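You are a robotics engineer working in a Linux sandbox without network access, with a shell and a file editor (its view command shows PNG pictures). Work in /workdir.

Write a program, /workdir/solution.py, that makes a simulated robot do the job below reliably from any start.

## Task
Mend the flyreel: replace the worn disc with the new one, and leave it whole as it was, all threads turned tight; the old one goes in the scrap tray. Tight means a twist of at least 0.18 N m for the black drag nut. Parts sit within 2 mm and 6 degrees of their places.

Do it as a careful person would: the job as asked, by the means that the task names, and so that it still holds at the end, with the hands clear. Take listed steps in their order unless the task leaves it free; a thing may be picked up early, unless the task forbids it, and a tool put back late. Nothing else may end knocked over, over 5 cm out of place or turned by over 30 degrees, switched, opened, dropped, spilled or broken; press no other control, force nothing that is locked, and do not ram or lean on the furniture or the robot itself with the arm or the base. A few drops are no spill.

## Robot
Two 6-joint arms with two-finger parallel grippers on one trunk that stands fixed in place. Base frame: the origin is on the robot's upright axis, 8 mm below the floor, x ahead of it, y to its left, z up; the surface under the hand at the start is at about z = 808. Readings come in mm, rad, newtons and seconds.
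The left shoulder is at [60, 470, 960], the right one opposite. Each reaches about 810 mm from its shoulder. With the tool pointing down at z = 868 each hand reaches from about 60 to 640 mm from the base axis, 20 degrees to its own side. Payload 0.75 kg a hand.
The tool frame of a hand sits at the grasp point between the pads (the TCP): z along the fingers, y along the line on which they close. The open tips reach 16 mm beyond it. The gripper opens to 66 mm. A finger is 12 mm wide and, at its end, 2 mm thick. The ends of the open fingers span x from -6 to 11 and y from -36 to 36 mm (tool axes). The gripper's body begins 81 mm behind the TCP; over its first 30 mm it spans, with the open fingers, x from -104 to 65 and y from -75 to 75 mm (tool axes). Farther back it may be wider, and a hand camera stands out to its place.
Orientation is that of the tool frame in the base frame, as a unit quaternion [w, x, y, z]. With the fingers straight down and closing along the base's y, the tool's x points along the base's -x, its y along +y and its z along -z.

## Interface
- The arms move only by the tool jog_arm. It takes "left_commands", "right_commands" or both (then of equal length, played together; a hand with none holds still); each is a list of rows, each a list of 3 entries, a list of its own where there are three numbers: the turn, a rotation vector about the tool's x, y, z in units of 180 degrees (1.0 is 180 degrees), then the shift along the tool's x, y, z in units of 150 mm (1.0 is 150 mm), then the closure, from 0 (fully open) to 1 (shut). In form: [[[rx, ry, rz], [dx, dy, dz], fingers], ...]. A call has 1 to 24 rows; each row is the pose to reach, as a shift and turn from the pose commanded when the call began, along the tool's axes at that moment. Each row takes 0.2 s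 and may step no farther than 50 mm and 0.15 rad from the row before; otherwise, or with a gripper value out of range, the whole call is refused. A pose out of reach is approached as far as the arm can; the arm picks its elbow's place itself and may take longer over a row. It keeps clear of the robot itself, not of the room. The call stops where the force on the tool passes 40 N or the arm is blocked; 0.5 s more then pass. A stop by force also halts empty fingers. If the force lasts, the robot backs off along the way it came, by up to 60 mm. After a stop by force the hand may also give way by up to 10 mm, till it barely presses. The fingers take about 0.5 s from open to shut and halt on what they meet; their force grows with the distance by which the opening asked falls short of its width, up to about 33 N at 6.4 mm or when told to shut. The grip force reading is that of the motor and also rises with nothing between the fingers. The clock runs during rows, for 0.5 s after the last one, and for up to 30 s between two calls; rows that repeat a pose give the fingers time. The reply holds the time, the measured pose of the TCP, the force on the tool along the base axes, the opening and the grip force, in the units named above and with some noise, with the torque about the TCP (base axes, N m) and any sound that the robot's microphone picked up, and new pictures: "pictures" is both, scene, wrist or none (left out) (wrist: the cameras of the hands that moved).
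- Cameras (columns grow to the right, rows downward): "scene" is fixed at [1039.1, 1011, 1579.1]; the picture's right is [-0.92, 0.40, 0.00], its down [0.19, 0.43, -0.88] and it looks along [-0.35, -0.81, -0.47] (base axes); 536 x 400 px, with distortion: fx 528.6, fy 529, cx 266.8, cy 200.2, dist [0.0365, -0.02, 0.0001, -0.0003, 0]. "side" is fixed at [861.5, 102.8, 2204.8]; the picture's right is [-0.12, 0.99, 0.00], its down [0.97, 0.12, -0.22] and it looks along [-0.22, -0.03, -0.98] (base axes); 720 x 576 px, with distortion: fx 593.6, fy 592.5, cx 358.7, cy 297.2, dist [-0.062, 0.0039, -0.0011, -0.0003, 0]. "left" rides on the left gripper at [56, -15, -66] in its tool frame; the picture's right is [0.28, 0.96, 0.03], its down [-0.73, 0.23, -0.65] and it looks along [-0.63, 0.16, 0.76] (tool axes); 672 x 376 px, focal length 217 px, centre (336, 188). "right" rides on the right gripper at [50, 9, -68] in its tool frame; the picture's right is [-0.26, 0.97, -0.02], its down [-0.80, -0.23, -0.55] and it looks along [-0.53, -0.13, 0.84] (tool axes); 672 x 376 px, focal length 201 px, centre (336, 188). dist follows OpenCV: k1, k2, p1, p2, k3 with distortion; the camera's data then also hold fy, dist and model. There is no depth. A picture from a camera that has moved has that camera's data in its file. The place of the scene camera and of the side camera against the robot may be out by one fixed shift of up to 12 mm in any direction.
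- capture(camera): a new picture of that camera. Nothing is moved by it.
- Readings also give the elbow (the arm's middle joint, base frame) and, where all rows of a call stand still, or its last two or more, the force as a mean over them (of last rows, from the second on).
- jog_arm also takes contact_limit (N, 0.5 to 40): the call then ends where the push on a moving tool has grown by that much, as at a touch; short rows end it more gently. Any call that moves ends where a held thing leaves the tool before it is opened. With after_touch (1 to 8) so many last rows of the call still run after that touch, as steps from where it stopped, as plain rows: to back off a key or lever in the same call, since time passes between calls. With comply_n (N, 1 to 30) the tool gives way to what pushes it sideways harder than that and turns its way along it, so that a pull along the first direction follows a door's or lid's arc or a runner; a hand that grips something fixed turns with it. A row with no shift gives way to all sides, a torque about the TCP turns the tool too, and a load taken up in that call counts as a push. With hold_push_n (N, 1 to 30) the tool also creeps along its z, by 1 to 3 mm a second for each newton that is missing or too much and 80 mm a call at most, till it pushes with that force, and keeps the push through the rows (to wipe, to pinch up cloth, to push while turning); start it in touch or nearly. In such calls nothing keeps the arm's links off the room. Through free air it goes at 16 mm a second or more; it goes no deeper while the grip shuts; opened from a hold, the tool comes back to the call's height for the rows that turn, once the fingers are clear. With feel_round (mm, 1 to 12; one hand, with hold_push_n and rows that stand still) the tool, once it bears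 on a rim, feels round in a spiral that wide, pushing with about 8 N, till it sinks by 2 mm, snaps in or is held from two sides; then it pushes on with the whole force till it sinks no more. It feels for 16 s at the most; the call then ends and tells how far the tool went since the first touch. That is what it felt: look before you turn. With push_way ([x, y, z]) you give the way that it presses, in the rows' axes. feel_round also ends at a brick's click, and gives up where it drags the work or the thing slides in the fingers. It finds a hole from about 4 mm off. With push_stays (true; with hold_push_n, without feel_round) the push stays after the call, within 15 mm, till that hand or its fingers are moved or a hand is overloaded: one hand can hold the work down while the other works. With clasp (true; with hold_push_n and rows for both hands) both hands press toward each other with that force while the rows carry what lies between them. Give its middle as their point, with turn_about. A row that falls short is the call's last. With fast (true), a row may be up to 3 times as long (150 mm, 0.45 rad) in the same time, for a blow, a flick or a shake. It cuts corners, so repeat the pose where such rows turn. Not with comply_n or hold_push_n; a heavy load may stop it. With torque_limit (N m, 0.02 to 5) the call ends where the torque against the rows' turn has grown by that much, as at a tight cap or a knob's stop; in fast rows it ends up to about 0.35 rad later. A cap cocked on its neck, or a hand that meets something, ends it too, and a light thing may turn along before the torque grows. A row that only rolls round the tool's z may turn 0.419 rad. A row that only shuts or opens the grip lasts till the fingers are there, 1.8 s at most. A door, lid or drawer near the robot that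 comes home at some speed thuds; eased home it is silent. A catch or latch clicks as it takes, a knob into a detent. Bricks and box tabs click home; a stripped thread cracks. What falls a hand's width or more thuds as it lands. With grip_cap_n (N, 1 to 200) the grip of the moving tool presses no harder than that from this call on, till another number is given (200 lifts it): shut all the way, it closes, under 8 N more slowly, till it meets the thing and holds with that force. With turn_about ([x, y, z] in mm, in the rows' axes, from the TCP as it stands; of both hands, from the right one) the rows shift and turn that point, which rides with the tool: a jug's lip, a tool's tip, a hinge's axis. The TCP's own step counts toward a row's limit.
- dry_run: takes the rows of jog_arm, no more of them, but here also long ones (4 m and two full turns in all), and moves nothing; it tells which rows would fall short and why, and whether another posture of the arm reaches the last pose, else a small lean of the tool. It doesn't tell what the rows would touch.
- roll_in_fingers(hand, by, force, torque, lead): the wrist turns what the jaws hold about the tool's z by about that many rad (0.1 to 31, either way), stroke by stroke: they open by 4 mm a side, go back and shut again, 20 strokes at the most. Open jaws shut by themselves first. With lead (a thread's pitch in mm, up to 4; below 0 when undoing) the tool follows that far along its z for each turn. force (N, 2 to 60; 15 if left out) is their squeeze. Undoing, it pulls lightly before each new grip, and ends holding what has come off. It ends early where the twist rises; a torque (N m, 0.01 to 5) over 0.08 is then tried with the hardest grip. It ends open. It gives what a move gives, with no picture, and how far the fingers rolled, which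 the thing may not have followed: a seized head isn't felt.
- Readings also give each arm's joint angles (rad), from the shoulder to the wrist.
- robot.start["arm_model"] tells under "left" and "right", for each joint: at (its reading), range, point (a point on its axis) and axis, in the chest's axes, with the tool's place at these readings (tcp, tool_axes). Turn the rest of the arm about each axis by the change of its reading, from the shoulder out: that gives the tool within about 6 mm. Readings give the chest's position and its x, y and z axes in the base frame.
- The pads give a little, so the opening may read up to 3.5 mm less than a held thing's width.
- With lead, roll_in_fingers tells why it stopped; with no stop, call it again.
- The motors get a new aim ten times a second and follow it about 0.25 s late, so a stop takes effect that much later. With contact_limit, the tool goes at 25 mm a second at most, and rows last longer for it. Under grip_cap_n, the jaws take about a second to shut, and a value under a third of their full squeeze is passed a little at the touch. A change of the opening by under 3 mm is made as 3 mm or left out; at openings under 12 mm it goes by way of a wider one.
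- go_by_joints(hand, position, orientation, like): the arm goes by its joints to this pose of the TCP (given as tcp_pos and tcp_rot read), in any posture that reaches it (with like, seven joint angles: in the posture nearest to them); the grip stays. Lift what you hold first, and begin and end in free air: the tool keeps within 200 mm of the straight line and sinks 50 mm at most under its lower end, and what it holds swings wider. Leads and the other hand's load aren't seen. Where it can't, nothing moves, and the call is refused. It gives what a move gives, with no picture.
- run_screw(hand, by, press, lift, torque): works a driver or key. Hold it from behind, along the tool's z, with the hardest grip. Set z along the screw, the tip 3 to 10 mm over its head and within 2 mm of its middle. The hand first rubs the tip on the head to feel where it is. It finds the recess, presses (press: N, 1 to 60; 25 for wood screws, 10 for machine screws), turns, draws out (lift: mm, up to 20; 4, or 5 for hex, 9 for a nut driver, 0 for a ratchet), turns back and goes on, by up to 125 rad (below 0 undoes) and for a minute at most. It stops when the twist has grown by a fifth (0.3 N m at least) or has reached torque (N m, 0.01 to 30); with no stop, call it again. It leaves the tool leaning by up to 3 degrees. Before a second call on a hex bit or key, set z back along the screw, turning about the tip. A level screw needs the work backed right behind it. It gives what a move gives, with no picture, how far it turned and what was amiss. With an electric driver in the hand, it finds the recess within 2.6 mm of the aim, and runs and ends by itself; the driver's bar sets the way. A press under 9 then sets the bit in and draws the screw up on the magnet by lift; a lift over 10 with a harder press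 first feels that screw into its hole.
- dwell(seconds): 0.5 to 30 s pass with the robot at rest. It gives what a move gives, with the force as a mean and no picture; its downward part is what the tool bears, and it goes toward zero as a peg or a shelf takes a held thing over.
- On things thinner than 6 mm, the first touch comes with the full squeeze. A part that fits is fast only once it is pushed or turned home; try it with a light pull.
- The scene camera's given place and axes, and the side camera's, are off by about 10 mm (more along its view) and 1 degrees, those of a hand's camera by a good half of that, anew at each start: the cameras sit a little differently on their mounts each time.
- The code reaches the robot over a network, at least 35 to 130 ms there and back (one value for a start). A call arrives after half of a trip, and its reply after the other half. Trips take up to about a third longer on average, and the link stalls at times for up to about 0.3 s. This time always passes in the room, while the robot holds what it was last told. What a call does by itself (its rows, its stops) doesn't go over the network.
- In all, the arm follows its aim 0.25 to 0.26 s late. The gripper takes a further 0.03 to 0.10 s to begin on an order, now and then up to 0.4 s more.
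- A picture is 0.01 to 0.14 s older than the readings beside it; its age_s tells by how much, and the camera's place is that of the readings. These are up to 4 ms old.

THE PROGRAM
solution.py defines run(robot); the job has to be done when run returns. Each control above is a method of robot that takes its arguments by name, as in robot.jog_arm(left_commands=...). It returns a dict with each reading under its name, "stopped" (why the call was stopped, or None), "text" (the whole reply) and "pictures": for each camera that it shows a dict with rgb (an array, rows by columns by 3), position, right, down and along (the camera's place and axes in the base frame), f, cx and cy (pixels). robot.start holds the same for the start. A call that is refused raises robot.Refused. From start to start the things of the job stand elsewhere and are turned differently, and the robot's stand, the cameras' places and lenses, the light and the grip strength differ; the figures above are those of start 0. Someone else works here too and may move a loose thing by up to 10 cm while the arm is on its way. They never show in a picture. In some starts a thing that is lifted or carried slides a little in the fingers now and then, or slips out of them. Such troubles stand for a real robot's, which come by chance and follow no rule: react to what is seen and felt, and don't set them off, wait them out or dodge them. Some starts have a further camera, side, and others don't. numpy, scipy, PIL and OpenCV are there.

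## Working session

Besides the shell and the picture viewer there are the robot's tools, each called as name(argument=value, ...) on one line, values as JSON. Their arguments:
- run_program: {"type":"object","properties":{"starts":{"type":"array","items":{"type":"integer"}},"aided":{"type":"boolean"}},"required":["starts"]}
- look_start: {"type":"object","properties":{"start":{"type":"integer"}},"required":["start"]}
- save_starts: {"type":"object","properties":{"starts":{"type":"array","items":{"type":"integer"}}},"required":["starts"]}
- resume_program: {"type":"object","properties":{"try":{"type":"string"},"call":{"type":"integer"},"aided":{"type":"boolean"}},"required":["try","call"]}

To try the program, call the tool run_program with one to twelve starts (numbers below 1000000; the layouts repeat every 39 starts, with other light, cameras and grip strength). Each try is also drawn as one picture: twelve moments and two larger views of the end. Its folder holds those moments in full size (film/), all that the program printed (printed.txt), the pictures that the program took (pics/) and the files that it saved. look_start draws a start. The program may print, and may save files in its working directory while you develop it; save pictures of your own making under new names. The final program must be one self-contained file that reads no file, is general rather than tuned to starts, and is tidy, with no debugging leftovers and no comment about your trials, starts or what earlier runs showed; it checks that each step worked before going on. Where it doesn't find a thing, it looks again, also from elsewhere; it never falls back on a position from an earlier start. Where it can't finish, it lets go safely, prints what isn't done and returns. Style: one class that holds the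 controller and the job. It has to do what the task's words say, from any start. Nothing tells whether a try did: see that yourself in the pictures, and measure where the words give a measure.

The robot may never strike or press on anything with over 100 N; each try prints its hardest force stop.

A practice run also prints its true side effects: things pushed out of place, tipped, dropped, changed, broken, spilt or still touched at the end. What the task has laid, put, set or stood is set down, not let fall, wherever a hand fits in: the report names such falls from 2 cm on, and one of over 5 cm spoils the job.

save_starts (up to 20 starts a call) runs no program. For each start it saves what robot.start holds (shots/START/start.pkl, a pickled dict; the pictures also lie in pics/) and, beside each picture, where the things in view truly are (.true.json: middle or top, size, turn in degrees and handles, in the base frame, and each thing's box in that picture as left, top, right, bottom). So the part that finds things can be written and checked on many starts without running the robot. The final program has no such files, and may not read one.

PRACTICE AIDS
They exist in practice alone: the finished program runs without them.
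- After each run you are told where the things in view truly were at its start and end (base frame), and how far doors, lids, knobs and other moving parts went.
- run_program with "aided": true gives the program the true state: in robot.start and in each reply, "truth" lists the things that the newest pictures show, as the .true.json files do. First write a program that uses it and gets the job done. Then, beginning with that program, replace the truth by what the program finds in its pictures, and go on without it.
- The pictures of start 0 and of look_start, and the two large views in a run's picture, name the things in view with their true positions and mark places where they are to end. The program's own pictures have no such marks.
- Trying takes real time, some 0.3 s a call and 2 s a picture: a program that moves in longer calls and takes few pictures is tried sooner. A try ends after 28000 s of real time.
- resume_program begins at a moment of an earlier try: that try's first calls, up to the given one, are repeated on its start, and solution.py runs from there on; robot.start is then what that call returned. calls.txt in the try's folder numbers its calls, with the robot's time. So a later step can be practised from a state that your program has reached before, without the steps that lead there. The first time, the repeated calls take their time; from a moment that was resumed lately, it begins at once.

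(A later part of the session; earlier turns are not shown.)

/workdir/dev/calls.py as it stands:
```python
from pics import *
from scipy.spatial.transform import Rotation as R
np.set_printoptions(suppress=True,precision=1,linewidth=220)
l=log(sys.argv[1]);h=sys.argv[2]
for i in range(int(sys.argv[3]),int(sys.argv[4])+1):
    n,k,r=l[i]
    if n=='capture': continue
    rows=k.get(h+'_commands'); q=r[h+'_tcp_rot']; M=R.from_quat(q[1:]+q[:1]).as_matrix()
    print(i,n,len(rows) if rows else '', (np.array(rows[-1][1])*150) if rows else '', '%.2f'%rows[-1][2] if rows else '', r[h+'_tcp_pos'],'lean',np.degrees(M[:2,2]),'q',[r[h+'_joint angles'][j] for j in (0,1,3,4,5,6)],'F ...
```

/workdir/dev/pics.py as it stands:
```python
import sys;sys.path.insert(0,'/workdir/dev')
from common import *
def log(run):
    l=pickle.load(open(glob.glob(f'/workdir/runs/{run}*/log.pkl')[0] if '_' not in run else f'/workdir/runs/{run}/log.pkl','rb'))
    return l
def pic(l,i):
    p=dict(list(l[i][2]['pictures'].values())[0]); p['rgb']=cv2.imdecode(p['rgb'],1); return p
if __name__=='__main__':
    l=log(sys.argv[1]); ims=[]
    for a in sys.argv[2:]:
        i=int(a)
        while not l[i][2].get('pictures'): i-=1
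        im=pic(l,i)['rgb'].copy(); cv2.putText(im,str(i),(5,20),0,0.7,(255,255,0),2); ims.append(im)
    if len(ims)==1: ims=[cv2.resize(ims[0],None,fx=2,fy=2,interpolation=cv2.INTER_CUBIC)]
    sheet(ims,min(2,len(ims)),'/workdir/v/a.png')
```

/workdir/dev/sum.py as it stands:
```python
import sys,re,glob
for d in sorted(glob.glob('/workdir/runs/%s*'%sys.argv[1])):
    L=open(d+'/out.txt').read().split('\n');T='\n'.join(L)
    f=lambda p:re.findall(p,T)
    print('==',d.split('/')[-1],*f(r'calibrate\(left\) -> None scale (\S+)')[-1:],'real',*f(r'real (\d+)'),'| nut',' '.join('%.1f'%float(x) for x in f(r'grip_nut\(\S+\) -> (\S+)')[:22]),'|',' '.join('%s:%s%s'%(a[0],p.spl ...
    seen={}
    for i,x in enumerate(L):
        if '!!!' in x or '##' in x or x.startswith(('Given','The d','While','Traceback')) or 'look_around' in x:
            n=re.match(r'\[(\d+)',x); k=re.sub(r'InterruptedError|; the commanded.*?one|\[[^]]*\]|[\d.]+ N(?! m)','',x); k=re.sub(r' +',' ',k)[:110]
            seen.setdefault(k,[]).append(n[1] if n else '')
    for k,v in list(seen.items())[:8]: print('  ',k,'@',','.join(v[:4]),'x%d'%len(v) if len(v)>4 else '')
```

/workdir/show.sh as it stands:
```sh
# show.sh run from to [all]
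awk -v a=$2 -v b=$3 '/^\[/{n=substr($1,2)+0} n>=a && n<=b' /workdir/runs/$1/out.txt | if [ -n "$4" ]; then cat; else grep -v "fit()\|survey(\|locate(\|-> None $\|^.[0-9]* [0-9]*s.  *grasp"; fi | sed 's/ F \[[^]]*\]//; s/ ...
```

run_program(starts=[7,9,11,14,24,38,33,30,15,16,18,19], aided=true)

```text
start 7: the program ran to its end; ended at 646 s after 546 calls; force stops 0; side effects: none; picture: runs/032_start7/film.png
truly, at the start (base frame, mm): new disc middle [299.0, -143.0, 802.0], turned -64.0 degrees; gold fly spool middle [396.0, 21.0, 833.0], turned -3.0 degrees; black drag nut middle [396.0, 21.0, 859.0], turned 72.0 degrees; scrap tray top [418.0, 183.0, 798.0], turned -95.0 degrees; scrap tray middle [418.0, 183.0, 805.0], turned -95.0 degrees; fly reel frame middle [403.0, 21.0, 829.0], turned 177.0 degrees; pliers middle [583.0, 139.0, 801.0], turned -92.0 degrees; reel clicker button middle [662.0, -41.0, 1014.0], slid to -0.0 (shut 0.0, open 12.0); marker pen middle [497.0, -308.0, 803.0], turned -81.0 degrees; sponge middle [607.0, -101.0, 810.0]
truly, at the end (base frame, mm): gold fly spool middle [396.0, 20.0, 833.0], turned 0.0 degrees; black drag nut middle [397.0, 20.0, 858.0], turned 63.0 degrees; worn disc middle [415.0, 186.0, 806.0], turned -167.0 degrees; scrap tray top [418.0, 183.0, 798.0], turned -95.0 degrees; marker pen middle [497.0, -308.0, 803.0], turned -81.0 degrees; scrap tray middle [418.0, 183.0, 805.0], turned -95.0 degrees; power switch middle [550.0, -528.0, 884.0], turned to -0.0 degrees (shut 0.0, open 48.0); take-up switch middle [547.0, -588.0, 884.0], turned to -0.0 degrees (shut 0.0, open 48.0)
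truly, parts that move: reel clicker button slides from 0 (shut) to 12 (open) mm: -0 at the start, -0 to -0 on the way, -0 at the end; power switch turns from 0 (shut) to 48 (open) degrees: -0 at the start, -0 to -0 on the way, -0 at the end; take-up switch turns from 0 (shut) to 48 (open) degrees: -0 at the start, -0 to -0 on the way, -0 at the end; star reel clamp turns from 0 (shut) to 90 (open) degrees: 0 at the start, 0 to 0 on the way, 0 at the end; reel spool turns from 0 (shut) to 360 (open) degrees: 0 at the start, 0 to 0 on the way, 0 at the end; wing reel clamp turns from 0 (shut) to 90 (open) degrees: 0 at the start, 0 to 0 on the way, 0 at the end; drive motor slides from 0 (shut) to 30 (open) mm: 0 at the start, 0 to 0 on the way, 0 at the end

start 9: the program ran to its end; ended at 633 s after 543 calls; force stops 0; side effects: none; picture: runs/032_start9/film.png
truly, at the start (base frame, mm): new disc middle [426.0, -134.0, 801.0], turned -173.0 degrees; gold fly spool middle [377.0, 38.0, 832.0], turned 3.0 degrees; black drag nut middle [377.0, 38.0, 859.0], turned 177.0 degrees; scrap tray top [384.0, 206.0, 796.0], turned -86.0 degrees; fly reel frame middle [385.0, 38.0, 828.0], turned -177.0 degrees; scrap tray middle [384.0, 206.0, 804.0], turned -86.0 degrees; sponge middle [556.0, -93.0, 809.0]; reel clicker button middle [648.0, 4.0, 1012.0], slid to -0.0 (shut 0.0, open 12.0); marker pen middle [473.0, -318.0, 801.0], turned -78.0 degrees; pliers middle [560.0, 114.0, 800.0], turned -78.0 degrees; wing reel clamp middle [741.0, -76.0, 892.0], turned to 0.0 degrees (shut 0.0, open 90.0); reel spool middle [745.0, 9.0, 969.0], turned to 0.0 degrees (shut 0.0, open 360.0); big game fishing reel middle [762.0, 10.0, 968.0], turned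 -87.0 degrees; star reel clamp middle [732.0, 99.0, 900.0], turned to 0.0 degrees (shut 0.0, open 90.0); driver battery middle [662.0, -314.0, 823.0], turned -92.0 degrees; black clamp disc middle [793.0, 202.0, 1004.0], turned -87.0 degrees
truly, at the end (base frame, mm): gold fly spool middle [378.0, 38.0, 832.0], turned 4.0 degrees; black drag nut middle [378.0, 38.0, 858.0], turned 55.0 degrees; worn disc middle [380.0, 208.0, 805.0], turned -163.0 degrees; scrap tray top [384.0, 206.0, 796.0], turned -86.0 degrees; scrap tray middle [384.0, 206.0, 804.0], turned -86.0 degrees; marker pen middle [473.0, -318.0, 801.0], turned -78.0 degrees; power switch middle [587.0, -492.0, 883.0], turned to -0.0 degrees (shut 0.0, open 48.0); take-up switch middle [590.0, -552.0, 883.0], turned to -0.0 degrees (shut 0.0, open 48.0)
truly, parts that move: reel clicker button slides from 0 (shut) to 12 (open) mm: -0 at the start, -0 to -0 on the way, -0 at the end; wing reel clamp turns from 0 (shut) to 90 (open) degrees: 0 at the start, 0 to 0 on the way, 0 at the end; reel spool turns from 0 (shut) to 360 (open) degrees: 0 at the start, 0 to 0 on the way, 0 at the end; star reel clamp turns from 0 (shut) to 90 (open) degrees: 0 at the start, 0 to 0 on the way, 0 at the end; power switch turns from 0 (shut) to 48 (open) degrees: -0 at the start, -0 to -0 on the way, -0 at the end; take-up switch turns from 0 (shut) to 48 (open) degrees: -0 at the start, -0 to -0 on the way, -0 at the end; drive motor slides from 0 (shut) to 30 (open) mm: 0 at the start, 0 to 0 on the way, 0 at the end; driver trigger slides from 0 (shut) to 7 (open) mm: -0 at the start, -0 to -0 on the way, -0 at the end

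start 11: the program ran to its end; ended at 833 s after 788 calls; force stops 0; side effects: none; picture: runs/032_start11/film.png
truly, at the start (base frame, mm): new disc middle [395.0, -181.0, 805.0], turned 76.0 degrees; gold fly spool middle [430.0, -19.0, 835.0], turned 5.0 degrees; black drag nut middle [430.0, -19.0, 861.0], turned -28.0 degrees; scrap tray top [368.0, 126.0, 801.0], turned -58.0 degrees; scrap tray middle [368.0, 126.0, 808.0], turned -58.0 degrees; fly reel frame middle [437.0, -18.0, 832.0], turned -175.0 degrees; pliers middle [590.0, 125.0, 804.0], turned -102.0 degrees; reel clicker button middle [701.0, -45.0, 1016.0], slid to -0.0 (shut 0.0, open 12.0); sponge middle [617.0, -66.0, 815.0]
truly, at the end (base frame, mm): new disc middle [430.0, -17.0, 815.0], turned 83.0 degrees; gold fly spool middle [430.0, -17.0, 835.0], turned 1.0 degrees; black drag nut middle [430.0, -17.0, 861.0], turned 96.0 degrees; worn disc middle [365.0, 129.0, 809.0], turned -171.0 degrees; scrap tray top [368.0, 126.0, 801.0], turned -58.0 degrees; scrap tray middle [368.0, 126.0, 808.0], turned -58.0 degrees; marker pen middle [562.0, -380.0, 806.0], turned -70.0 degrees
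truly, parts that move: reel clicker button slides from 0 (shut) to 12 (open) mm: -0 at the start, -0 to -0 on the way, -0 at the end; star reel clamp turns from 0 (shut) to 90 (open) degrees: 0 at the start, 0 to 0 on the way, 0 at the end; reel spool turns from 0 (shut) to 360 (open) degrees: 0 at the start, 0 to 0 on the way, 0 at the end; wing reel clamp turns from 0 (shut) to 90 (open) degrees: 0 at the start, 0 to 0 on the way, 0 at the end; drive motor slides from 0 (shut) to 30 (open) mm: 0 at the start, 0 to 0 on the way, 0 at the end; power switch turns from 0 (shut) to 48 (open) degrees: -0 at the start, -0 to -0 on the way, -0 at the end

start 14: the program ran to its end; ended at 765 s after 551 calls; force stops 2, the hardest at 40 N; side effects: fly frame was pushed out of place; picture: runs/032_start14/film.png
truly, at the start (base frame, mm): new disc middle [379.0, -188.0, 817.0], turned 168.0 degrees; gold fly spool middle [427.0, -11.0, 847.0], turned 10.0 degrees; black drag nut middle [427.0, -11.0, 871.0], turned -11.0 degrees; scrap tray top [396.0, 120.0, 813.0], turned -73.0 degrees; scrap tray middle [396.0, 120.0, 821.0], turned -73.0 degrees; fly reel frame middle [434.0, -10.0, 843.0], turned -170.0 degrees; pliers middle [562.0, 134.0, 817.0], turned -96.0 degrees; sponge middle [636.0, -103.0, 826.0]; marker pen middle [556.0, -362.0, 819.0], turned -126.0 degrees; reel clicker button middle [704.0, -28.0, 1029.0], slid to -0.0 (shut 0.0, open 12.0)
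truly, at the end (base frame, mm): new disc middle [379.0, -188.0, 817.0], turned 168.0 degrees; gold fly spool middle [321.0, -24.0, 841.0], turned -43.0 degrees; black drag nut middle [321.0, -24.0, 871.0], turned -85.0 degrees; scrap tray top [396.0, 120.0, 813.0], turned -73.0 degrees; scrap tray middle [396.0, 120.0, 821.0], turned -73.0 degrees; marker pen middle [556.0, -362.0, 819.0], turned -126.0 degrees
truly, parts that move: reel clicker button slides from 0 (shut) to 12 (open) mm: -0 at the start, -0 to -0 on the way, -0 at the end; star reel clamp turns from 0 (shut) to 90 (open) degrees: 0 at the start, 0 to 0 on the way, 0 at the end; reel spool turns from 0 (shut) to 360 (open) degrees: 0 at the start, 0 to 0 on the way, 0 at the end; wing reel clamp turns from 0 (shut) to 90 (open) degrees: 0 at the start, 0 to 0 on the way, 0 at the end; line measuring wheel turns from 0 (shut) to 360 (open) degrees: 0 at the start, 0 to 0 on the way, 0 at the end

start 24: the program ran to its end; ended at 635 s after 562 calls; force stops 0; side effects: none; picture: runs/032_start24/film.png
truly, at the start (base frame, mm): new disc middle [436.0, -179.0, 809.0], turned 41.0 degrees; gold fly spool middle [429.0, 11.0, 839.0], turned 7.0 degrees; black drag nut middle [429.0, 11.0, 865.0], turned -116.0 degrees; scrap tray top [402.0, 146.0, 805.0], turned -82.0 degrees; scrap tray middle [402.0, 146.0, 813.0], turned -82.0 degrees; fly reel frame middle [436.0, 12.0, 836.0], turned -173.0 degrees; pliers middle [563.0, 124.0, 809.0], turned -91.0 degrees; sponge middle [641.0, -78.0, 817.0]; marker pen middle [579.0, -405.0, 810.0], turned -85.0 degrees; reel clicker button middle [701.0, -3.0, 1020.0], slid to -0.0 (shut 0.0, open 12.0); driver battery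 middle [738.0, -320.0, 832.0], turned -88.0 degrees; star reel clamp middle [779.0, 97.0, 909.0], turned to 0.0 degrees (shut 0.0, open 90.0)
truly, at the end (base frame, mm): gold fly spool middle [431.0, 10.0, 839.0], turned 9.0 degrees; black drag nut middle [431.0, 10.0, 864.0], turned -119.0 degrees; worn disc middle [396.0, 147.0, 813.0], turned -166.0 degrees; scrap tray top [402.0, 146.0, 805.0], turned -82.0 degrees; scrap tray middle [402.0, 146.0, 813.0], turned -82.0 degrees; marker pen middle [579.0, -405.0, 810.0], turned -85.0 degrees
truly, parts that move: reel clicker button slides from 0 (shut) to 12 (open) mm: -0 at the start, -0 to -0 on the way, -0 at the end; star reel clamp turns from 0 (shut) to 90 (open) degrees: 0 at the start, 0 to 0 on the way, 0 at the end; reel spool turns from 0 (shut) to 360 (open) degrees: 0 at the start, 0 to 0 on the way, 0 at the end; wing reel clamp turns from 0 (shut) to 90 (open) degrees: 0 at the start, 0 to 0 on the way, 0 at the end; power switch turns from 0 (shut) to 48 (open) degrees: -0 at the start, -0 to -0 on the way, -0 at the end; driver trigger slides from 0 (shut) to 7 (open) mm: -0 at the start, -0 to -0 on the way, -0 at the end

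start 38: the program ran to its end; ended at 887 s after 857 calls; force stops 0; side effects: none; picture: runs/032_start38/film.png
truly, at the start (base frame, mm): new disc middle [341.0, -192.0, 818.0], turned -169.0 degrees; gold fly spool middle [417.0, -10.0, 848.0], turned -5.0 degrees; black drag nut middle [417.0, -10.0, 874.0], turned 50.0 degrees; scrap tray top [374.0, 155.0, 813.0], turned -93.0 degrees; scrap tray middle [374.0, 155.0, 821.0], turned -93.0 degrees; fly reel frame middle [424.0, -11.0, 844.0], turned 175.0 degrees; pliers middle [584.0, 93.0, 817.0], turned -103.0 degrees; marker pen middle [481.0, -362.0, 819.0], turned -48.0 degrees; sponge middle [614.0, -80.0, 826.0]; reel clicker button middle [680.0, -80.0, 1029.0], slid to -0.0 (shut 0.0, open 12.0)
truly, at the end (base frame, mm): gold fly spool middle [416.0, -13.0, 848.0], turned -50.0 degrees; black drag nut middle [416.0, -13.0, 872.0], turned 166.0 degrees; worn disc middle [367.0, 158.0, 822.0], turned -174.0 degrees; scrap tray top [374.0, 155.0, 813.0], turned -93.0 degrees; marker pen middle [481.0, -362.0, 819.0], turned -48.0 degrees; scrap tray middle [374.0, 155.0, 821.0], turned -93.0 degrees; power switch middle [555.0, -563.0, 900.0], turned to -0.0 degrees (shut 0.0, open 48.0); take-up switch middle [550.0, -623.0, 900.0], turned to -0.0 degrees (shut 0.0, open 48.0)
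truly, parts that move: reel clicker button slides from 0 (shut) to 12 (open) mm: -0 at the start, -0 to -0 on the way, -0 at the end; power switch turns from 0 (shut) to 48 (open) degrees: -0 at the start, -0 to -0 on the way, -0 at the end; take-up switch turns from 0 (shut) to 48 (open) degrees: -0 at the start, -0 to -0 on the way, -0 at the end; star reel clamp turns from 0 (shut) to 90 (open) degrees: 0 at the start, 0 to 0 on the way, 0 at the end; reel spool turns from 0 (shut) to 360 (open) degrees: 0 at the start, 0 to 0 on the way, 0 at the end; wing reel clamp turns from 0 (shut) to 90 (open) degrees: 0 at the start, 0 to 0 on the way, 0 at the end; drive motor slides from 0 (shut) to 30 (open) mm: 0 at the start, 0 to 0 on the way, 0 at the end

start 33: the program ran to its end; ended at 722 s after 638 calls; force stops 0; side effects: none; picture: runs/032_start33/film.png
truly, at the start (base frame, mm): new disc middle [460.0, -171.0, 815.0], turned 166.0 degrees; gold fly spool middle [410.0, 8.0, 844.0], turned -8.0 degrees; black drag nut middle [410.0, 8.0, 868.0], turned 172.0 degrees; scrap tray top [358.0, 130.0, 811.0], turned -102.0 degrees; scrap tray middle [358.0, 130.0, 819.0], turned -102.0 degrees; fly reel frame middle [417.0, 7.0, 840.0], turned 172.0 degrees; marker pen middle [473.0, -351.0, 816.0], turned -115.0 degrees; sponge middle [592.0, -110.0, 823.0]; reel clicker button middle [674.0, -65.0, 1026.0], slid to -0.0 (shut 0.0, open 12.0); pliers middle [595.0, 112.0, 814.0], turned -90.0 degrees
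truly, at the end (base frame, mm): gold fly spool middle [411.0, 8.0, 844.0], turned -8.0 degrees; black drag nut middle [411.0, 8.0, 868.0], turned 114.0 degrees; worn disc middle [357.0, 129.0, 819.0], turned 172.0 degrees; scrap tray top [358.0, 130.0, 811.0], turned -102.0 degrees; marker pen middle [473.0, -351.0, 816.0], turned -115.0 degrees; scrap tray middle [358.0, 130.0, 819.0], turned -102.0 degrees; power switch middle [550.0, -549.0, 897.0], turned to -0.0 degrees (shut 0.0, open 48.0); take-up switch middle [545.0, -609.0, 897.0], turned to -0.0 degrees (shut 0.0, open 48.0)
truly, parts that move: reel clicker button slides from 0 (shut) to 12 (open) mm: -0 at the start, -0 to -0 on the way, -0 at the end; power switch turns from 0 (shut) to 48 (open) degrees: -0 at the start, -0 to -0 on the way, -0 at the end; take-up switch turns from 0 (shut) to 48 (open) degrees: -0 at the start, -0 to -0 on the way, -0 at the end; star reel clamp turns from 0 (shut) to 90 (open) degrees: 0 at the start, 0 to 0 on the way, 0 at the end; reel spool turns from 0 (shut) to 360 (open) degrees: 0 at the start, 0 to 0 on the way, 0 at the end; wing reel clamp turns from 0 (shut) to 90 (open) degrees: 0 at the start, 0 to 0 on the way, 0 at the end; drive motor slides from 0 (shut) to 30 (open) mm: 0 at the start, 0 to 0 on the way, 0 at the end; driver trigger slides from 0 (shut) to 7 (open) mm: -0 at the start, -0 to -0 on the way, -0 at the end

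start 30: the program ran to its end; ended at 619 s after 514 calls; force stops 0; side effects: none; picture: runs/032_start30/film.png
truly, at the start (base frame, mm): new disc middle [398.0, -188.0, 811.0], turned -7.0 degrees; gold fly spool middle [414.0, -11.0, 842.0], turned 3.0 degrees; black drag nut middle [414.0, -11.0, 868.0], turned 51.0 degrees; scrap tray top [410.0, 128.0, 807.0], turned -88.0 degrees; scrap tray middle [410.0, 128.0, 814.0], turned -88.0 degrees; fly reel frame middle [422.0, -11.0, 838.0], turned -177.0 degrees; pliers middle [570.0, 114.0, 811.0], turned -82.0 degrees; reel clicker button middle [685.0, -43.0, 1022.0], slid to -0.0 (shut 0.0, open 12.0); sponge middle [600.0, -80.0, 819.0]; marker pen middle [581.0, -347.0, 812.0], turned -87.0 degrees
truly, at the end (base frame, mm): new disc middle [415.0, -9.0, 821.0], turned 4.0 degrees; gold fly spool middle [414.0, -9.0, 842.0], turned 0.0 degrees; black drag nut middle [415.0, -10.0, 867.0], turned -115.0 degrees; worn disc middle [404.0, 130.0, 815.0], turned -166.0 degrees; scrap tray top [410.0, 128.0, 807.0], turned -88.0 degrees; scrap tray middle [410.0, 128.0, 814.0], turned -88.0 degrees; marker pen middle [581.0, -347.0, 812.0], turned -87.0 degrees
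truly, parts that move: reel clicker button slides from 0 (shut) to 12 (open) mm: -0 at the start, -0 to -0 on the way, -0 at the end; star reel clamp turns from 0 (shut) to 90 (open) degrees: 0 at the start, 0 to 0 on the way, 0 at the end; reel spool turns from 0 (shut) to 360 (open) degrees: 0 at the start, 0 to 0 on the way, 0 at the end; wing reel clamp turns from 0 (shut) to 90 (open) degrees: 0 at the start, 0 to 0 on the way, 0 at the end; drive motor slides from 0 (shut) to 30 (open) mm: 0 at the start, 0 to 0 on the way, 0 at the end; power switch turns from 0 (shut) to 48 (open) degrees: -0 at the start, -0 to -0 on the way, -0 at the end; driver trigger slides from 0 (shut) to 7 (open) mm: -0 at the start, -0 to -0 on the way, -0 at the end

start 15: the program ran to its end; ended at 525 s after 448 calls; force stops 0; side effects: none; picture: runs/032_start15/film.png
truly, at the start (base frame, mm): new disc middle [411.0, -184.0, 811.0], turned -1.0 degrees; gold fly spool middle [394.0, -39.0, 841.0], turned 0.0 degrees; black drag nut middle [394.0, -39.0, 867.0], turned -3.0 degrees; scrap tray top [387.0, 87.0, 807.0], turned -93.0 degrees; scrap tray middle [387.0, 87.0, 815.0], turned -93.0 degrees; fly reel frame middle [401.0, -39.0, 838.0], turned 180.0 degrees; sponge middle [598.0, -164.0, 819.0]; pliers middle [540.0, 84.0, 811.0], turned -109.0 degrees; reel clicker button middle [663.0, -86.0, 1023.0], slid to -0.0 (shut 0.0, open 12.0); marker pen middle [498.0, -467.0, 812.0], turned -111.0 degrees; driver battery middle [661.0, -405.0, 834.0], turned -95.0 degrees; wing reel clamp middle [752.0, -171.0, 903.0], turned to 0.0 degrees (shut 0.0, open 90.0); drive motor middle [785.0, -277.0, 1011.0], slid to 0.0 (shut 0.0, open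 30.0); reel spool middle [760.0, -86.0, 980.0], turned to 0.0 degrees (shut 0.0, open 360.0); big game fishing reel middle [777.0, -86.0, 979.0], turned -90.0 degrees; power switch middle [577.0, -579.0, 894.0], turned to -0.0 degrees (shut 0.0, open 48.0)
truly, at the end (base frame, mm): gold fly spool middle [396.0, -37.0, 841.0], turned -8.0 degrees; black drag nut middle [396.0, -37.0, 866.0], turned -3.0 degrees; worn disc middle [384.0, 90.0, 815.0], turned -172.0 degrees; scrap tray top [387.0, 87.0, 807.0], turned -93.0 degrees; marker pen middle [498.0, -467.0, 812.0], turned -111.0 degrees; power switch middle [577.0, -579.0, 894.0], turned to -0.0 degrees (shut 0.0, open 48.0); scrap tray middle [387.0, 87.0, 815.0], turned -93.0 degrees
truly, parts that move: reel clicker button slides from 0 (shut) to 12 (open) mm: -0 at the start, -0 to -0 on the way, -0 at the end; wing reel clamp turns from 0 (shut) to 90 (open) degrees: 0 at the start, 0 to 0 on the way, 0 at the end; drive motor slides from 0 (shut) to 30 (open) mm: 0 at the start, 0 to 0 on the way, 0 at the end; reel spool turns from 0 (shut) to 360 (open) degrees: 0 at the start, 0 to 0 on the way, 0 at the end; power switch turns from 0 (shut) to 48 (open) degrees: -0 at the start, -0 to -0 on the way, -0 at the end; star reel clamp turns from 0 (shut) to 90 (open) degrees: 0 at the start, 0 to 0 on the way, 0 at the end

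start 16: the program ran to its end; ended at 575 s after 488 calls; force stops 0; side effects: none; picture: runs/032_start16/film.png
truly, at the start (base frame, mm): new disc middle [387.0, -39.0, 800.0], turned 88.0 degrees; gold fly spool middle [399.0, 117.0, 829.0], turned 5.0 degrees; black drag nut middle [398.0, 117.0, 853.0], turned -175.0 degrees; scrap tray top [411.0, 275.0, 795.0], turned -81.0 degrees; fly reel frame middle [405.0, 118.0, 826.0], turned -175.0 degrees; scrap tray middle [411.0, 275.0, 803.0], turned -81.0 degrees; reel clicker button middle [667.0, 95.0, 1011.0], slid to -0.0 (shut 0.0, open 12.0); marker pen middle [506.0, -220.0, 801.0], turned -81.0 degrees; sponge middle [606.0, 9.0, 808.0]; pliers middle [567.0, 207.0, 800.0], turned -81.0 degrees
truly, at the end (base frame, mm): gold fly spool middle [399.0, 115.0, 829.0], turned 8.0 degrees; black drag nut middle [399.0, 115.0, 853.0], turned 51.0 degrees; worn disc middle [409.0, 276.0, 803.0], turned -157.0 degrees; scrap tray top [411.0, 275.0, 795.0], turned -81.0 degrees; scrap tray middle [411.0, 275.0, 803.0], turned -81.0 degrees; fly reel frame middle [406.0, 115.0, 826.0], turned -174.0 degrees; marker pen middle [506.0, -220.0, 801.0], turned -81.0 degrees; power switch middle [631.0, -403.0, 882.0], turned to -0.0 degrees (shut 0.0, open 48.0)
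truly, parts that move: reel clicker button slides from 0 (shut) to 12 (open) mm: -0 at the start, -0 to -0 on the way, -0 at the end; reel spool turns from 0 (shut) to 360 (open) degrees: 0 at the start, 0 to 0 on the way, 0 at the end; star reel clamp turns from 0 (shut) to 90 (open) degrees: 0 at the start, 0 to 0 on the way, 0 at the end; wing reel clamp turns from 0 (shut) to 90 (open) degrees: 0 at the start, 0 to 0 on the way, 0 at the end; power switch turns from 0 (shut) to 48 (open) degrees: -0 at the start, -0 to -0 on the way, -0 at the end; drive motor slides from 0 (shut) to 30 (open) mm: 0 at the start, 0 to 0 on the way, 0 at the end

start 18: the program ran to its end; ended at 654 s after 553 calls; force stops 0; side effects: none; picture: runs/032_start18/film.png
truly, at the start (base frame, mm): new disc middle [447.0, -158.0, 809.0], turned 83.0 degrees; gold fly spool middle [404.0, 15.0, 839.0], turned 6.0 degrees; black drag nut middle [404.0, 15.0, 866.0], turned -141.0 degrees; scrap tray top [351.0, 139.0, 804.0], turned -93.0 degrees; scrap tray middle [351.0, 139.0, 812.0], turned -93.0 degrees; fly reel frame middle [412.0, 16.0, 836.0], turned -174.0 degrees; pliers middle [546.0, 114.0, 808.0], turned -106.0 degrees; reel clicker button middle [677.0, -2.0, 1020.0], slid to -0.0 (shut 0.0, open 12.0); sponge middle [590.0, -40.0, 817.0]
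truly, at the end (base frame, mm): gold fly spool middle [406.0, 14.0, 839.0], turned 7.0 degrees; black drag nut middle [406.0, 14.0, 864.0], turned -99.0 degrees; worn disc middle [351.0, 140.0, 813.0], turned -170.0 degrees; scrap tray top [351.0, 139.0, 804.0], turned -93.0 degrees; scrap tray middle [351.0, 139.0, 812.0], turned -93.0 degrees; marker pen middle [578.0, -397.0, 810.0], turned -62.0 degrees
truly, parts that move: reel clicker button slides from 0 (shut) to 12 (open) mm: -0 at the start, -0 to -0 on the way, -0 at the end; star reel clamp turns from 0 (shut) to 90 (open) degrees: 0 at the start, 0 to 0 on the way, 0 at the end; reel spool turns from 0 (shut) to 360 (open) degrees: 0 at the start, 0 to 0 on the way, 0 at the end; wing reel clamp turns from 0 (shut) to 90 (open) degrees: 0 at the start, 0 to 0 on the way, 0 at the end; drive motor slides from 0 (shut) to 30 (open) mm: 0 at the start, 0 to 0 on the way, 0 at the end; driver trigger slides from 0 (shut) to 7 (open) mm: -0 at the start, -0 to -0 on the way, -0 at the end

start 19: the program ran to its end; ended at 543 s after 478 calls; force stops 0; side effects: none; picture: runs/032_start19/film.png
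truly, at the start (base frame, mm): new disc middle [361.0, -143.0, 802.0], turned 129.0 degrees; gold fly spool middle [410.0, 41.0, 832.0], turned 5.0 degrees; black drag nut middle [410.0, 41.0, 857.0], turned -175.0 degrees; scrap tray top [371.0, 177.0, 798.0], turned -68.0 degrees; fly reel frame middle [418.0, 41.0, 829.0], turned -175.0 degrees; scrap tray middle [371.0, 177.0, 805.0], turned -68.0 degrees; marker pen middle [550.0, -287.0, 803.0], turned -112.0 degrees; sponge middle [614.0, -20.0, 810.0]; pliers middle [559.0, 173.0, 802.0], turned -88.0 degrees; reel clicker button middle [682.0, 16.0, 1013.0], slid to -0.0 (shut 0.0, open 12.0)
truly, at the end (base frame, mm): gold fly spool middle [411.0, 40.0, 832.0], turned 8.0 degrees; black drag nut middle [411.0, 40.0, 857.0], turned 142.0 degrees; worn disc middle [370.0, 180.0, 806.0], turned -167.0 degrees; scrap tray top [371.0, 177.0, 798.0], turned -68.0 degrees; scrap tray middle [371.0, 177.0, 805.0], turned -68.0 degrees; marker pen middle [550.0, -287.0, 803.0], turned -112.0 degrees
truly, parts that move: reel clicker button slides from 0 (shut) to 12 (open) mm: -0 at the start, -0 to -0 on the way, -0 at the end; star reel clamp turns from 0 (shut) to 90 (open) degrees: 0 at the start, 0 to 0 on the way, 0 at the end; reel spool turns from 0 (shut) to 360 (open) degrees: 0 at the start, 0 to 0 on the way, 0 at the end; wing reel clamp turns from 0 (shut) to 90 (open) degrees: 0 at the start, 0 to 0 on the way, 0 at the end; drive motor slides from 0 (shut) to 30 (open) mm: 0 at the start, 0 to 0 on the way, 0 at the end
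```

```bash
cd /workdir; cp dev/body.py dev/body_032.py; python dev/sum.py 032; sh show.sh 032_start14 40 200
```

```text
== 032_start11 1.031 real 886 | nut 47.9 48.9 49.8 50.5 51.4 52.4 52.7 53.0 52.1 50.9 50.1 49.2 48.4 47.8 | r:spool.23 l:worn.25 r:new.19 r:spool.22 r:nut.01
    grip_nut(-2.85) !!! ("the fingers don't get level with the drag nut") @ 99,181,230 
    grip_nut(2.85) !!! ("the fingers don't get level with the drag nut") @ 595,674,743 
   The drag nut is tight: 0.29 N m. @  
== 032_start14 0.974 real 742 | nut 47.6 48.5 49.4 50.3 51.0 51.9 52.9 53.4 | 
    ## jog_arm stopped in row 10 (right hand): the force on the tool passed its limit at (the readings are from a @ 230 
    set_down(right, ) !!! ('something is in the way under the drag nut') @ 230 
    ## jog_arm stopped in row 9 (right hand): the force on the tool passed its limit at (the readings are from af @ 241 
    look_around(right, ) @ 249,285 
    look_around(left, ) @ 305,340,375,414 x7
    survey(left, 20) !!! Refused('row 12 steps farther than a row can; nothing moved') @ 333,403 
    survey(left, 20) !!! Refused('row 10 steps farther than a row can; nothing moved') @ 368,442,478,540 
   Given up: the same step went wrong again and againot done: put the worn disc into the scrap tray; put the new  @  
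== 032_start15 0.998 real 599 | nut 49.1 49.9 51.0 51.6 52.1 52.5 51.6 50.7 50.0 48.8 48.1 | r:spool.04 l:worn.25 r:new r:spool.02 r:nut
   The drag nut is tight: 0.28 N m. @  
== 032_start16 0.985 real 696 | nut 48.0 48.6 49.5 50.2 51.1 51.9 52.8 53.4 55.1 53.8 53.1 52.2 51.6 50.6 49.9 49.0 | l:spool l:worn l:new.25 l:spool l:nut
    grasp(left, drag nut, 0.00) !!! ('the drag nut is no longer under the hand') @ 324 
    look_around(left, ) @ 334 
   The drag nut is tight: 0.26 N m. @  
== 032_start18 1.025 real 737 | nut 49.4 50.2 50.9 52.0 53.0 54.1 54.0 53.1 52.2 51.2 50.3 49.5 48.8 47.8 | l:spool.16 l:worn.11 r:new.25 l:spool.15 l:nut
    grip_nut(-2.85) !!! ("the fingers don't get level with the drag nut") @ 91 
   The drag nut is tight: 0.29 N m. @  
== 032_start19 1.013 real 654 | nut 47.8 48.5 49.5 50.2 51.0 51.9 52.9 52.9 53.2 52.3 51.5 50.6 49.8 48.7 48.2 | l:spool.07 l:worn.02 r:new.26 l:spool.05 l:nut
   The drag nut is tight: 0.31 N m. @  
== 032_start24 1.011 real 725 | nut 48.3 49.4 50.1 51.1 52.1 52.0 51.9 51.3 50.8 49.7 49.0 48.3 | l:spool.25 l:worn.21 r:new.25 l:spool.25 l:nut.04
    grip_nut(2.85) !!! ("the fingers don't get level with the drag nut") @ 404 
   The drag nut is tight: 0.29 N m. @  
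== 032_start30 1.035 real 666 | nut 48.4 49.2 50.2 51.0 51.9 52.8 52.6 52.9 52.1 51.3 50.4 49.4 48.8 | r:spool.19 l:worn.25 r:new.15 r:spool.18 r:nut
   The drag nut is tight: 0.27 N m. @  
== 032_start33 0.974 real 830 | nut 47.3 48.2 49.1 50.1 50.9 52.1 52.8 53.8 54.0 54.1 53.0 52.0 51.4 50.5 49.6 48.8 47.9 | l:spool.18 l:worn.15 r:new.23 l:spool.18 l:nut
    grip_nut(-2.85) !!! ("the fingers don't get level with the drag nut") @ 114 
    grip_nut(-2.85) !!! ('the fingers missed the drag nut') @ 193 
   The drag nut is tight: 0.27 N m. @  
== 032_start38 1.007 real 948 | nut 49.6 50.5 51.3 52.0 52.5 53.0 52.9 52.5 52.6 52.5 52.5 52.2 51.4 49.6 48.8 | r:spool.22 l:worn.25 r:new.18 r:spool.21 r:nut
    grip_nut(-2.85) !!! ("the fingers don't get level with the drag nut") @ 193,263,337 
    grip_nut(-2.85) !!! ('the fingers missed the drag nut') @ 387 
    grip_nut(2.85) !!! ('the fingers missed the drag nut') @ 703 
    ## jog_arm stopped in row 1 (right hand): the held thing left the tool  @ 729 
    grip_nut(2.85) !!! ('the fingers slid off') @ 729 
   The drag nut is tight: 0.25 N m. @  
== 032_start7 1.035 real 715 | nut 48.1 48.9 49.9 50.8 51.7 52.5 52.8 53.2 52.2 51.5 50.5 49.8 49.1 48.0 | l:spool.08 l:worn.04 r:new.22 l:spool.07 l:spool.07 l:nut
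    grip_nut(-2.85) !!! ("the fingers don't get level with the drag nut") @ 115 
    ## jog_arm stopped in row 8 (left hand): the held thing left the tool  @ 348 
    thread_on(left) !!! ('the spool slipped out of the fingers') @ 348 
   The drag nut is tight: 0.27 N m. @  
== 032_start9 1.053 real 724 | nut 48.6 49.4 50.3 51.3 52.1 52.7 52.6 52.5 51.6 51.0 50.0 49.2 48.3 | l:spool l:worn r:new.25 l:new l:spool l:nut
    look_around(right, ) @ 270,317 
   The drag nut is tight: 0.27 N m. @  
[42] calibrate(left) -> None scale 0.974 spool [426.4 -9.5 825. ] [-0.6 -0.1 0.2 0.6 0.5 -3. ] [5.8 2.4] [-0.1 -0.1 -0.2 1. 0.3 -2.8] [7.8 0. ]
[42 73s] hunt(new disc)
[42] scan(.., new disc, 815.28) -> [ 366.8 -181. 834.2] 
[42 73s] hunt_tray()
 tray share 0.99 seen 0.99 [394. 122. 810.3] tilt 0.0
[42 73s] carry(drag nut, bench)
[51] free_spot(drag nut, ..) -> [324. -16. 810.3] 
[51 90s] unscrew()
[53] sight_reel(.) -> None [-0.2 0.5 -0.4] tcp 923.4 tilt 0.2
[53] gauge_nut(.) -> 47.55 
0.03 0.00 0.04 0.03 -0.00 0.00 [68] sight_reel(.) -> None [0.3 0.2 0.1] tcp 883.5 tilt 0.6
[68] gauge_nut(.) -> 47.62 
[73] grip_nut(-2.85) -> 47.62 at [426.8 -8.4 882.8] w 24.6 lean [0.8 1.1]
0.04 0.03 [75] loosen() -> True 
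[80] sight_reel(.) -> None [1.3 1.1 0.3] tcp 880.2 tilt 0.7
[80] gauge_nut(.) -> 48.47 
[89] grip_nut(-2.85) -> 48.47 at [427.5 -6.1 883.2] w 24.6 lean [1.2 1.7]
0.02 0.06 [91] loosen() -> True 
[96] sight_reel(.) -> None [1.1 1.7 0.2] tcp 878.2 tilt 0.6
[96] gauge_nut(.) -> 49.35 
[103] grip_nut(-2.85) -> 49.35 at [427.5 -6.6 886.4] w 24.6 lean [1.1 1.6]
[108] sight_reel(.) -> None [1.1 1.9 0.2] tcp 875.0 tilt 0.6
[108] gauge_nut(.) -> 50.26 
[119] grip_nut(-2.85) -> 50.26 at [427.2 -7.8 887.3] w 24.6 lean [0.9 1.2]
[124] sight_reel(.) -> None [0.9 1.8 0.1] tcp 877.5 tilt 0.7
[124] gauge_nut(.) -> 50.95 
[140] grip_nut(-2.85) -> 50.95 at [427.6 -6.3 888.7] w 24.6 lean [1.4 1.8]
[145] sight_reel(.) -> None [1. 1.7 0. ] tcp 877.0 tilt 0.6
[145] gauge_nut(.) -> 51.87 
[154] grip_nut(-2.85) -> 51.87 at [427.2 -7.1 888.8] w 24.6 lean [1.3 1.6]
0.04 0.05 0.04 0.04 [159] is_caught() -> False 
[164] sight_reel(.) -> None [1. 2. 0.] tcp 881.3 tilt 0.6
[164] gauge_nut(.) -> 52.89 
[174] grip_nut(-2.85) -> 52.89 at [427.1 -7.3 889.3] w 24.6 lean [1.3 1.7]
0.04 0.04 0.03 0.02 [179] is_caught() -> False 
[184] sight_reel(.) -> None [1.3 1.9 0.5] tcp 883.1 tilt 0.5
[184] gauge_nut(.) -> 53.44 
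[193] grip_nut(-2.85) -> 53.44 at [427.6 -5.1 887.5] w 24.6 lean [1.5 1.9]
0.02 0.05 0.03 0.02 [198] is_caught() -> False 
```

```bash
cd /workdir; sh show.sh 032_start14 198 245 all; python dev/calls.py 032_start14 right 184 222 | cut -c1-210
```

```text
[198] is_caught() -> False 
[202] fit() -> share 0.83 seen 0.63 [427.4 -8.1 825.1] tilt 0.4 
[202] sight_reel(.) -> None [1. 1.4 0.1] tcp 892.1 tilt 0.4
[207] fit() -> share 0.78 seen 0.64 [427.7 -8.3 825.1] tilt 0.8 
[207] sight_reel(.) -> None [1.3 1.2 0.1] tcp 891.9 tilt 0.8
[207] comes_off(887.48) -> True at [428.4 -7.7 891.9] w 24.6
 TRUE new 379,-188,817 y168 t0; spool 428,-10,847 y15 t0; nut 427,-12,881 y74 t2; frame 434,-8,843 y-164 t0; tray 396,120,821 y-73 t0
[207] unscrew() -> None 
[212] draw_off(right) -> None at [425.9 -10.7 894.9] w 24.2
[212 278s] set_down(right, [324. -16. 810.3])
[223] fit() -> share 0.65 seen 0.57 [321.9 -14.4 863.2] tilt 0.8 
[223] fit() -> share 0.82 seen 0.72 [325.8 -11.3 856.8] tilt 16.0 
[223] check_hold(right) -> . [-9.1 -2.5 25. ] [-14.7 2.1]
[230] ## jog_arm stopped in row 10 (right hand): the force on the tool passed its limit at 40 N (the readings are from after the stop); the commanded pose is now the meas
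[230] lower(right, [315. -28.4 832.2], 5) -> 46.37 at [318.1 -17.6 878.6] w 24.4
[230] set_down(right, [324. -16. 810.3]) !!! ('something is in the way under the drag nut')
 TRUE new 379,-188,817 y168 t0; spool 323,-15,844 y-46 t4; nut 321,-15,874 y-85 t4; frame 328,-20,841 y133 t4; tray 396,120,821 y-73 t0
Trouble: something is in the way under the drag nut
[231 296s] empty_hand()
[231] free_spot(drag nut, ..) -> [324. -16. 810.3] 
[241] ## jog_arm stopped in row 9 (right hand): the force on the tool passed its limit at 40 N (the readings are from after the stop); the commanded pose is now the measu
[241] lower(right, [315. -28.4 832.2], 5) -> 42.88 at [318.1 -24.8 875.1] w 24.2
 TRUE new 379,-188,817 y168 t0; spool 321,-24,841 y-43 t0; nut 321,-24,871 y-85 t0; frame 326,-29,837 y135 t0; tray 396,120,821 y-73 t0
[243] empty_hand() -> None 
[244 310s] locate(right, drag nut)
185 jog_arm 1 [ 1.9 -0.4 -9.9] 0.40 [429.9, -7.8, 893.8] lean [1.9 0.9] q [0.901, 1.019, 0.461, -0.014, 1.628, 2.845] F [-12.8, -17.2, -2.6] Tz 0.01 w 39.6
186 jog_arm 1 [-1.7 -0.6  4.1] 0.40 [428.8, -8.2, 890.7] lean [1.6 0.3] q [0.902, 1.031, 0.449, -0.017, 1.641, 2.845] F [-13.6, -17.0, -1.8] Tz 0.04 w 39.6
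187 jog_arm 1 [-0.7  2.6  0. ] 0.40 [428.9, -8.1, 890.3] lean [1.6 0.3] q [0.904, 1.037, 0.44, -0.019, 1.644, 2.85] F [-13.3, -17.3, -2.9] Tz 0.09 w 39.6
188 jog_arm 1 [ 0.9 -1.1 -3.6] 0.40 [429.2, -8.0, 893.8] lean [1.6 0.3] q [0.904, 1.044, 0.414, -0.019, 1.663, 2.852] F [-12.8, -15.7, -1.6] Tz 0.08 w 39.6
189 jog_arm 1 [-0.4  0.6  3.6] 0.40 [429.5, -8.4, 890.1] lean [ 1.3 -0.1] q [0.902, 1.056, 0.4, -0.019, 1.672, 2.852] F [-10.0, -12.5, -0.8] Tz -0.03 w 39.6
190 jog_arm 1 [ 0.3  0.2 -6.6] 0.40 [429.4, -8.5, 882.2] lean [1.7 0.4] q [0.902, 1.019, 0.503, -0.017, 1.597, 2.852] F [16.6, 20.8, 0.5] Tz -0.01 w 39.6
191 jog_arm 1 [ 1.3 -1.  10.7] 0.40 [430.1, -7.3, 885.0] lean [2.  0.8] q [0.902, 1.018, 0.496, -0.017, 1.597, 2.852] F [-12.8, -16.8, -2.4] Tz 0.02 w 39.6
192 jog_arm 1 [0. 0. 0.] 1.00 [429.7, -6.4, 886.1] lean [1.9 0.7] q [0.904, 1.028, 0.469, -0.017, 1.613, 2.852] F [-14.2, -17.9, 0.1] Tz -0.03 w 24.6
193 jog_arm 1 [-4.8  0.7 12.2] 1.00 [429.4, -6.5, 885.6] lean [2.4 1.2] q [0.904, 0.998, 0.529, -0.017, 1.571, 2.852] F [10.9, 13.9, 13.6] Tz -0.04 w 24.6
194 jog_arm 1 [0. 0. 0.] 1.00 [429.2, -6.5, 885.6] lean [2.5 1.4] q [0.904, 0.993, 0.541, -0.017, 1.562, 2.793] F [10.5, 14.6, 13.8] Tz -0.04 w 24.6
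195 jog_arm 1 [0. 0. 0.] 1.00 [429.1, -6.4, 885.6] lean [2.3 1.3] q [0.904, 0.993, 0.541, -0.017, 1.562, 2.733] F [10.8, 14.9, 13.6] Tz -0.07 w 24.6
196 jog_arm 1 [0. 0. 0.] 1.00 [428.9, -6.4, 885.5] lean [2.4 1.4] q [0.904, 0.99, 0.548, -0.017, 1.559, 2.677] F [10.5, 14.1, 13.7] Tz -0.05 w 24.6
197 jog_arm 1 [0. 0. 0.] 1.00 [428.7, -6.4, 885.6] lean [2.2 1.5] q [0.904, 0.993, 0.541, -0.016, 1.564, 2.615] F [-10.7, -12.1, 6.6] Tz -0.04 w 24.6
198 jog_arm 1 [0. 0. 0.] 1.00 [428.9, -6.5, 885.6] lean [2.4 1.6] q [0.904, 0.984, 0.557, -0.016, 1.553, 2.669] F [-6.6, -7.5, 7.2] Tz 0.02 w 24.6
199 jog_arm 16 [0. 0. 0.] 1.00 [430.4, -8.0, 885.1] lean [2.4 1.1] q [0.902, 0.995, 0.536, -0.021, 1.567, -2.829] F [-5.5, -6.1, 6.9] Tz -0.03 w 24.6
200 jog_arm 1 [  4.6  -0.6 -22.6] 1.00 [431.5, -6.9, 893.1] lean [2.5 1.1] q [0.902, 1.014, 0.476, -0.021, 1.609, -2.831] F [5.5, 6.7, 2.5] Tz -0.01 w 24.6
201 jog_arm 1 [-2.2  0.3  4. ] 1.00 [429.9, -8.3, 890.2] lean [2.1 0.6] q [0.902, 1.012, 0.487, -0.021, 1.611, -2.831] F [5.9, 9.3, 2.7] Tz -0.01 w 24.6
203 jog_arm 1 [ 2.5 -0.3 -9.7] 1.00 [431.0, -7.4, 902.7] lean [2.4 1.1] q [0.902, 1.021, 0.428, -0.021, 1.649, -2.831] F [-12.7, -16.6, -2.5] Tz 0.02 w 24.6
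204 jog_arm 1 [-1.5  0.4  4.1] 1.00 [430.8, -8.2, 899.3] lean [2.2 0.8] q [0.902, 1.028, 0.428, -0.021, 1.653, -2.831] F [-12.9, -14.8, -3.2] Tz -0.03 w 24.6
205 jog_arm 1 [-0.5  0.2 -0. ] 1.00 [430.6, -8.3, 898.4] lean [1.9 0.5] q [0.902, 1.045, 0.393, -0.021, 1.676, -2.831] F [-11.9, -14.6, -1.6] Tz -0.01 w 24.6
206 jog_arm 1 [ 1.2 -0.2 -6.6] 1.00 [430.2, -9.1, 890.1] lean [2.1 0.6] q [0.902, 1.007, 0.499, -0.021, 1.604, -2.831] F [17.0, 22.4, -0.3] Tz 0.0 w 24.6
209 jog_arm 24 [-4.4 -0.9 14.8] 1.00 [429.4, -11.4, 886.0] lean [ 0.9 -0.6] q [0.899, 1.054, 0.419, -0.019, 1.667, -0.675] F [-3.2, -3.2, -1.1] Tz 0.0 w 24.4
210 jog_arm 8 [ 1.   0.9 -0.8] 1.00 [426.9, -12.7, 887.3] lean [ 0.3 -1.2] q [0.901, 1.056, 0.412, -0.019, 1.688, 0.045] F [-13.5, -16.4, -4.3] Tz 0.02 w 24.2
211 jog_arm 2 [ -0.   -1.6 -13.2] 1.00 [426.5, -13.5, 884.3] lean [ 0.3 -1.1] q [0.901, 1.04, 0.45, -0.016, 1.663, 0.049] F [17.7, 22.6, -2.3] Tz 0.0 w 24.2
212 jog_arm 3 [-1.9  1.4 -5.5] 1.00 [427.8, -11.9, 893.1] lean [ 0.7 -0.4] q [0.899, 1.042, 0.421, -0.014, 1.681, 0.044] F [-3.9, -4.9, -8.3] Tz 0.01 w 24.2
213 jog_arm 2 [ 5.3 -0.6 -5.1] 1.00 [424.7, -15.5, 892.9] lean [ 0.2 -1. ] q [0.899, 1.011, 0.48, -0.014, 1.662, 0.044] F [18.7, 23.0, -2.6] Tz 0.02 w 24.2
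214 jog_arm 2 [-2.   0.  -5.6] 1.00 [425.9, -14.0, 902.1] lean [ 0.8 -0.3] q [0.899, 1.007, 0.457, -0.014, 1.674, 0.044] F [-3.8, -5.6, -6.6] Tz 0.0 w 24.2
215 jog_arm 5 [73.8 73.7  6.1] 1.00 [320.7, -21.2, 894.2] lean [-0.3 -2.8] q [1.052, 0.677, 1.103, -0.021, 1.407, 0.051] F [10.4, 17.7, -3.5] Tz 0.05 w 24.2
216 jog_arm 1 [-2.4 -2.1  3.3] 1.00 [322.6, -22.3, 894.2] lean [-0.1 -2.7] q [1.049, 0.675, 1.107, -0.021, 1.401, 0.051] F [2.4, 5.0, -3.6] Tz 0.0 w 24.2
217 jog_arm 1 [ 0.  -0.1 -0. ] 1.00 [322.5, -22.1, 894.2] lean [-0.1 -2.7] q [1.049, 0.675, 1.107, -0.021, 1.401, 0.051] F [0.0, 0.5, -4.0] Tz -0.03 w 24.2
218 jog_arm 1 [-0. -0.  0.] 1.00 [323.4, -22.6, 894.3] lean [-0.1 -2.7] q [1.047, 0.675, 1.107, -0.021, 1.401, 0.049] F [1.0, 1.5, -5.4] Tz 0.02 w 24.2
219 jog_arm 1 [1.2 1.3 8.1] 1.00 [324.5, -20.6, 891.7] lean [ 0.3 -1.9] q [1.047, 0.675, 1.115, -0.021, 1.379, 0.049] F [6.5, 10.8, -1.1] Tz 0.01 w 24.2
220 jog_arm 1 [-1.1 -1.3 -8.1] 1.00 [323.5, -22.7, 892.1] lean [-0.1 -2.5] q [1.047, 0.675, 1.114, -0.021, 1.393, 0.049] F [-2.3, -3.2, -7.3] Tz 0.01 w 24.2
221 jog_arm 1 [ 0.3 -0.  -0. ] 1.00 [323.6, -22.3, 893.6] lean [-0.1 -2.5] q [1.047, 0.675, 1.108, -0.021, 1.396, 0.049] F [-2.4, -5.1, -6.5] Tz -0.02 w 24.2
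222 jog_arm 3 [ 3.8  0.2 44.2] 1.00 [321.2, -19.1, 880.2] lean [ 0.3 -1.4] q [1.052, 0.679, 1.147, -0.017, 1.335, 0.044] F [-1.5, 2.7, 21.3] Tz -0.02 w 24.4
```

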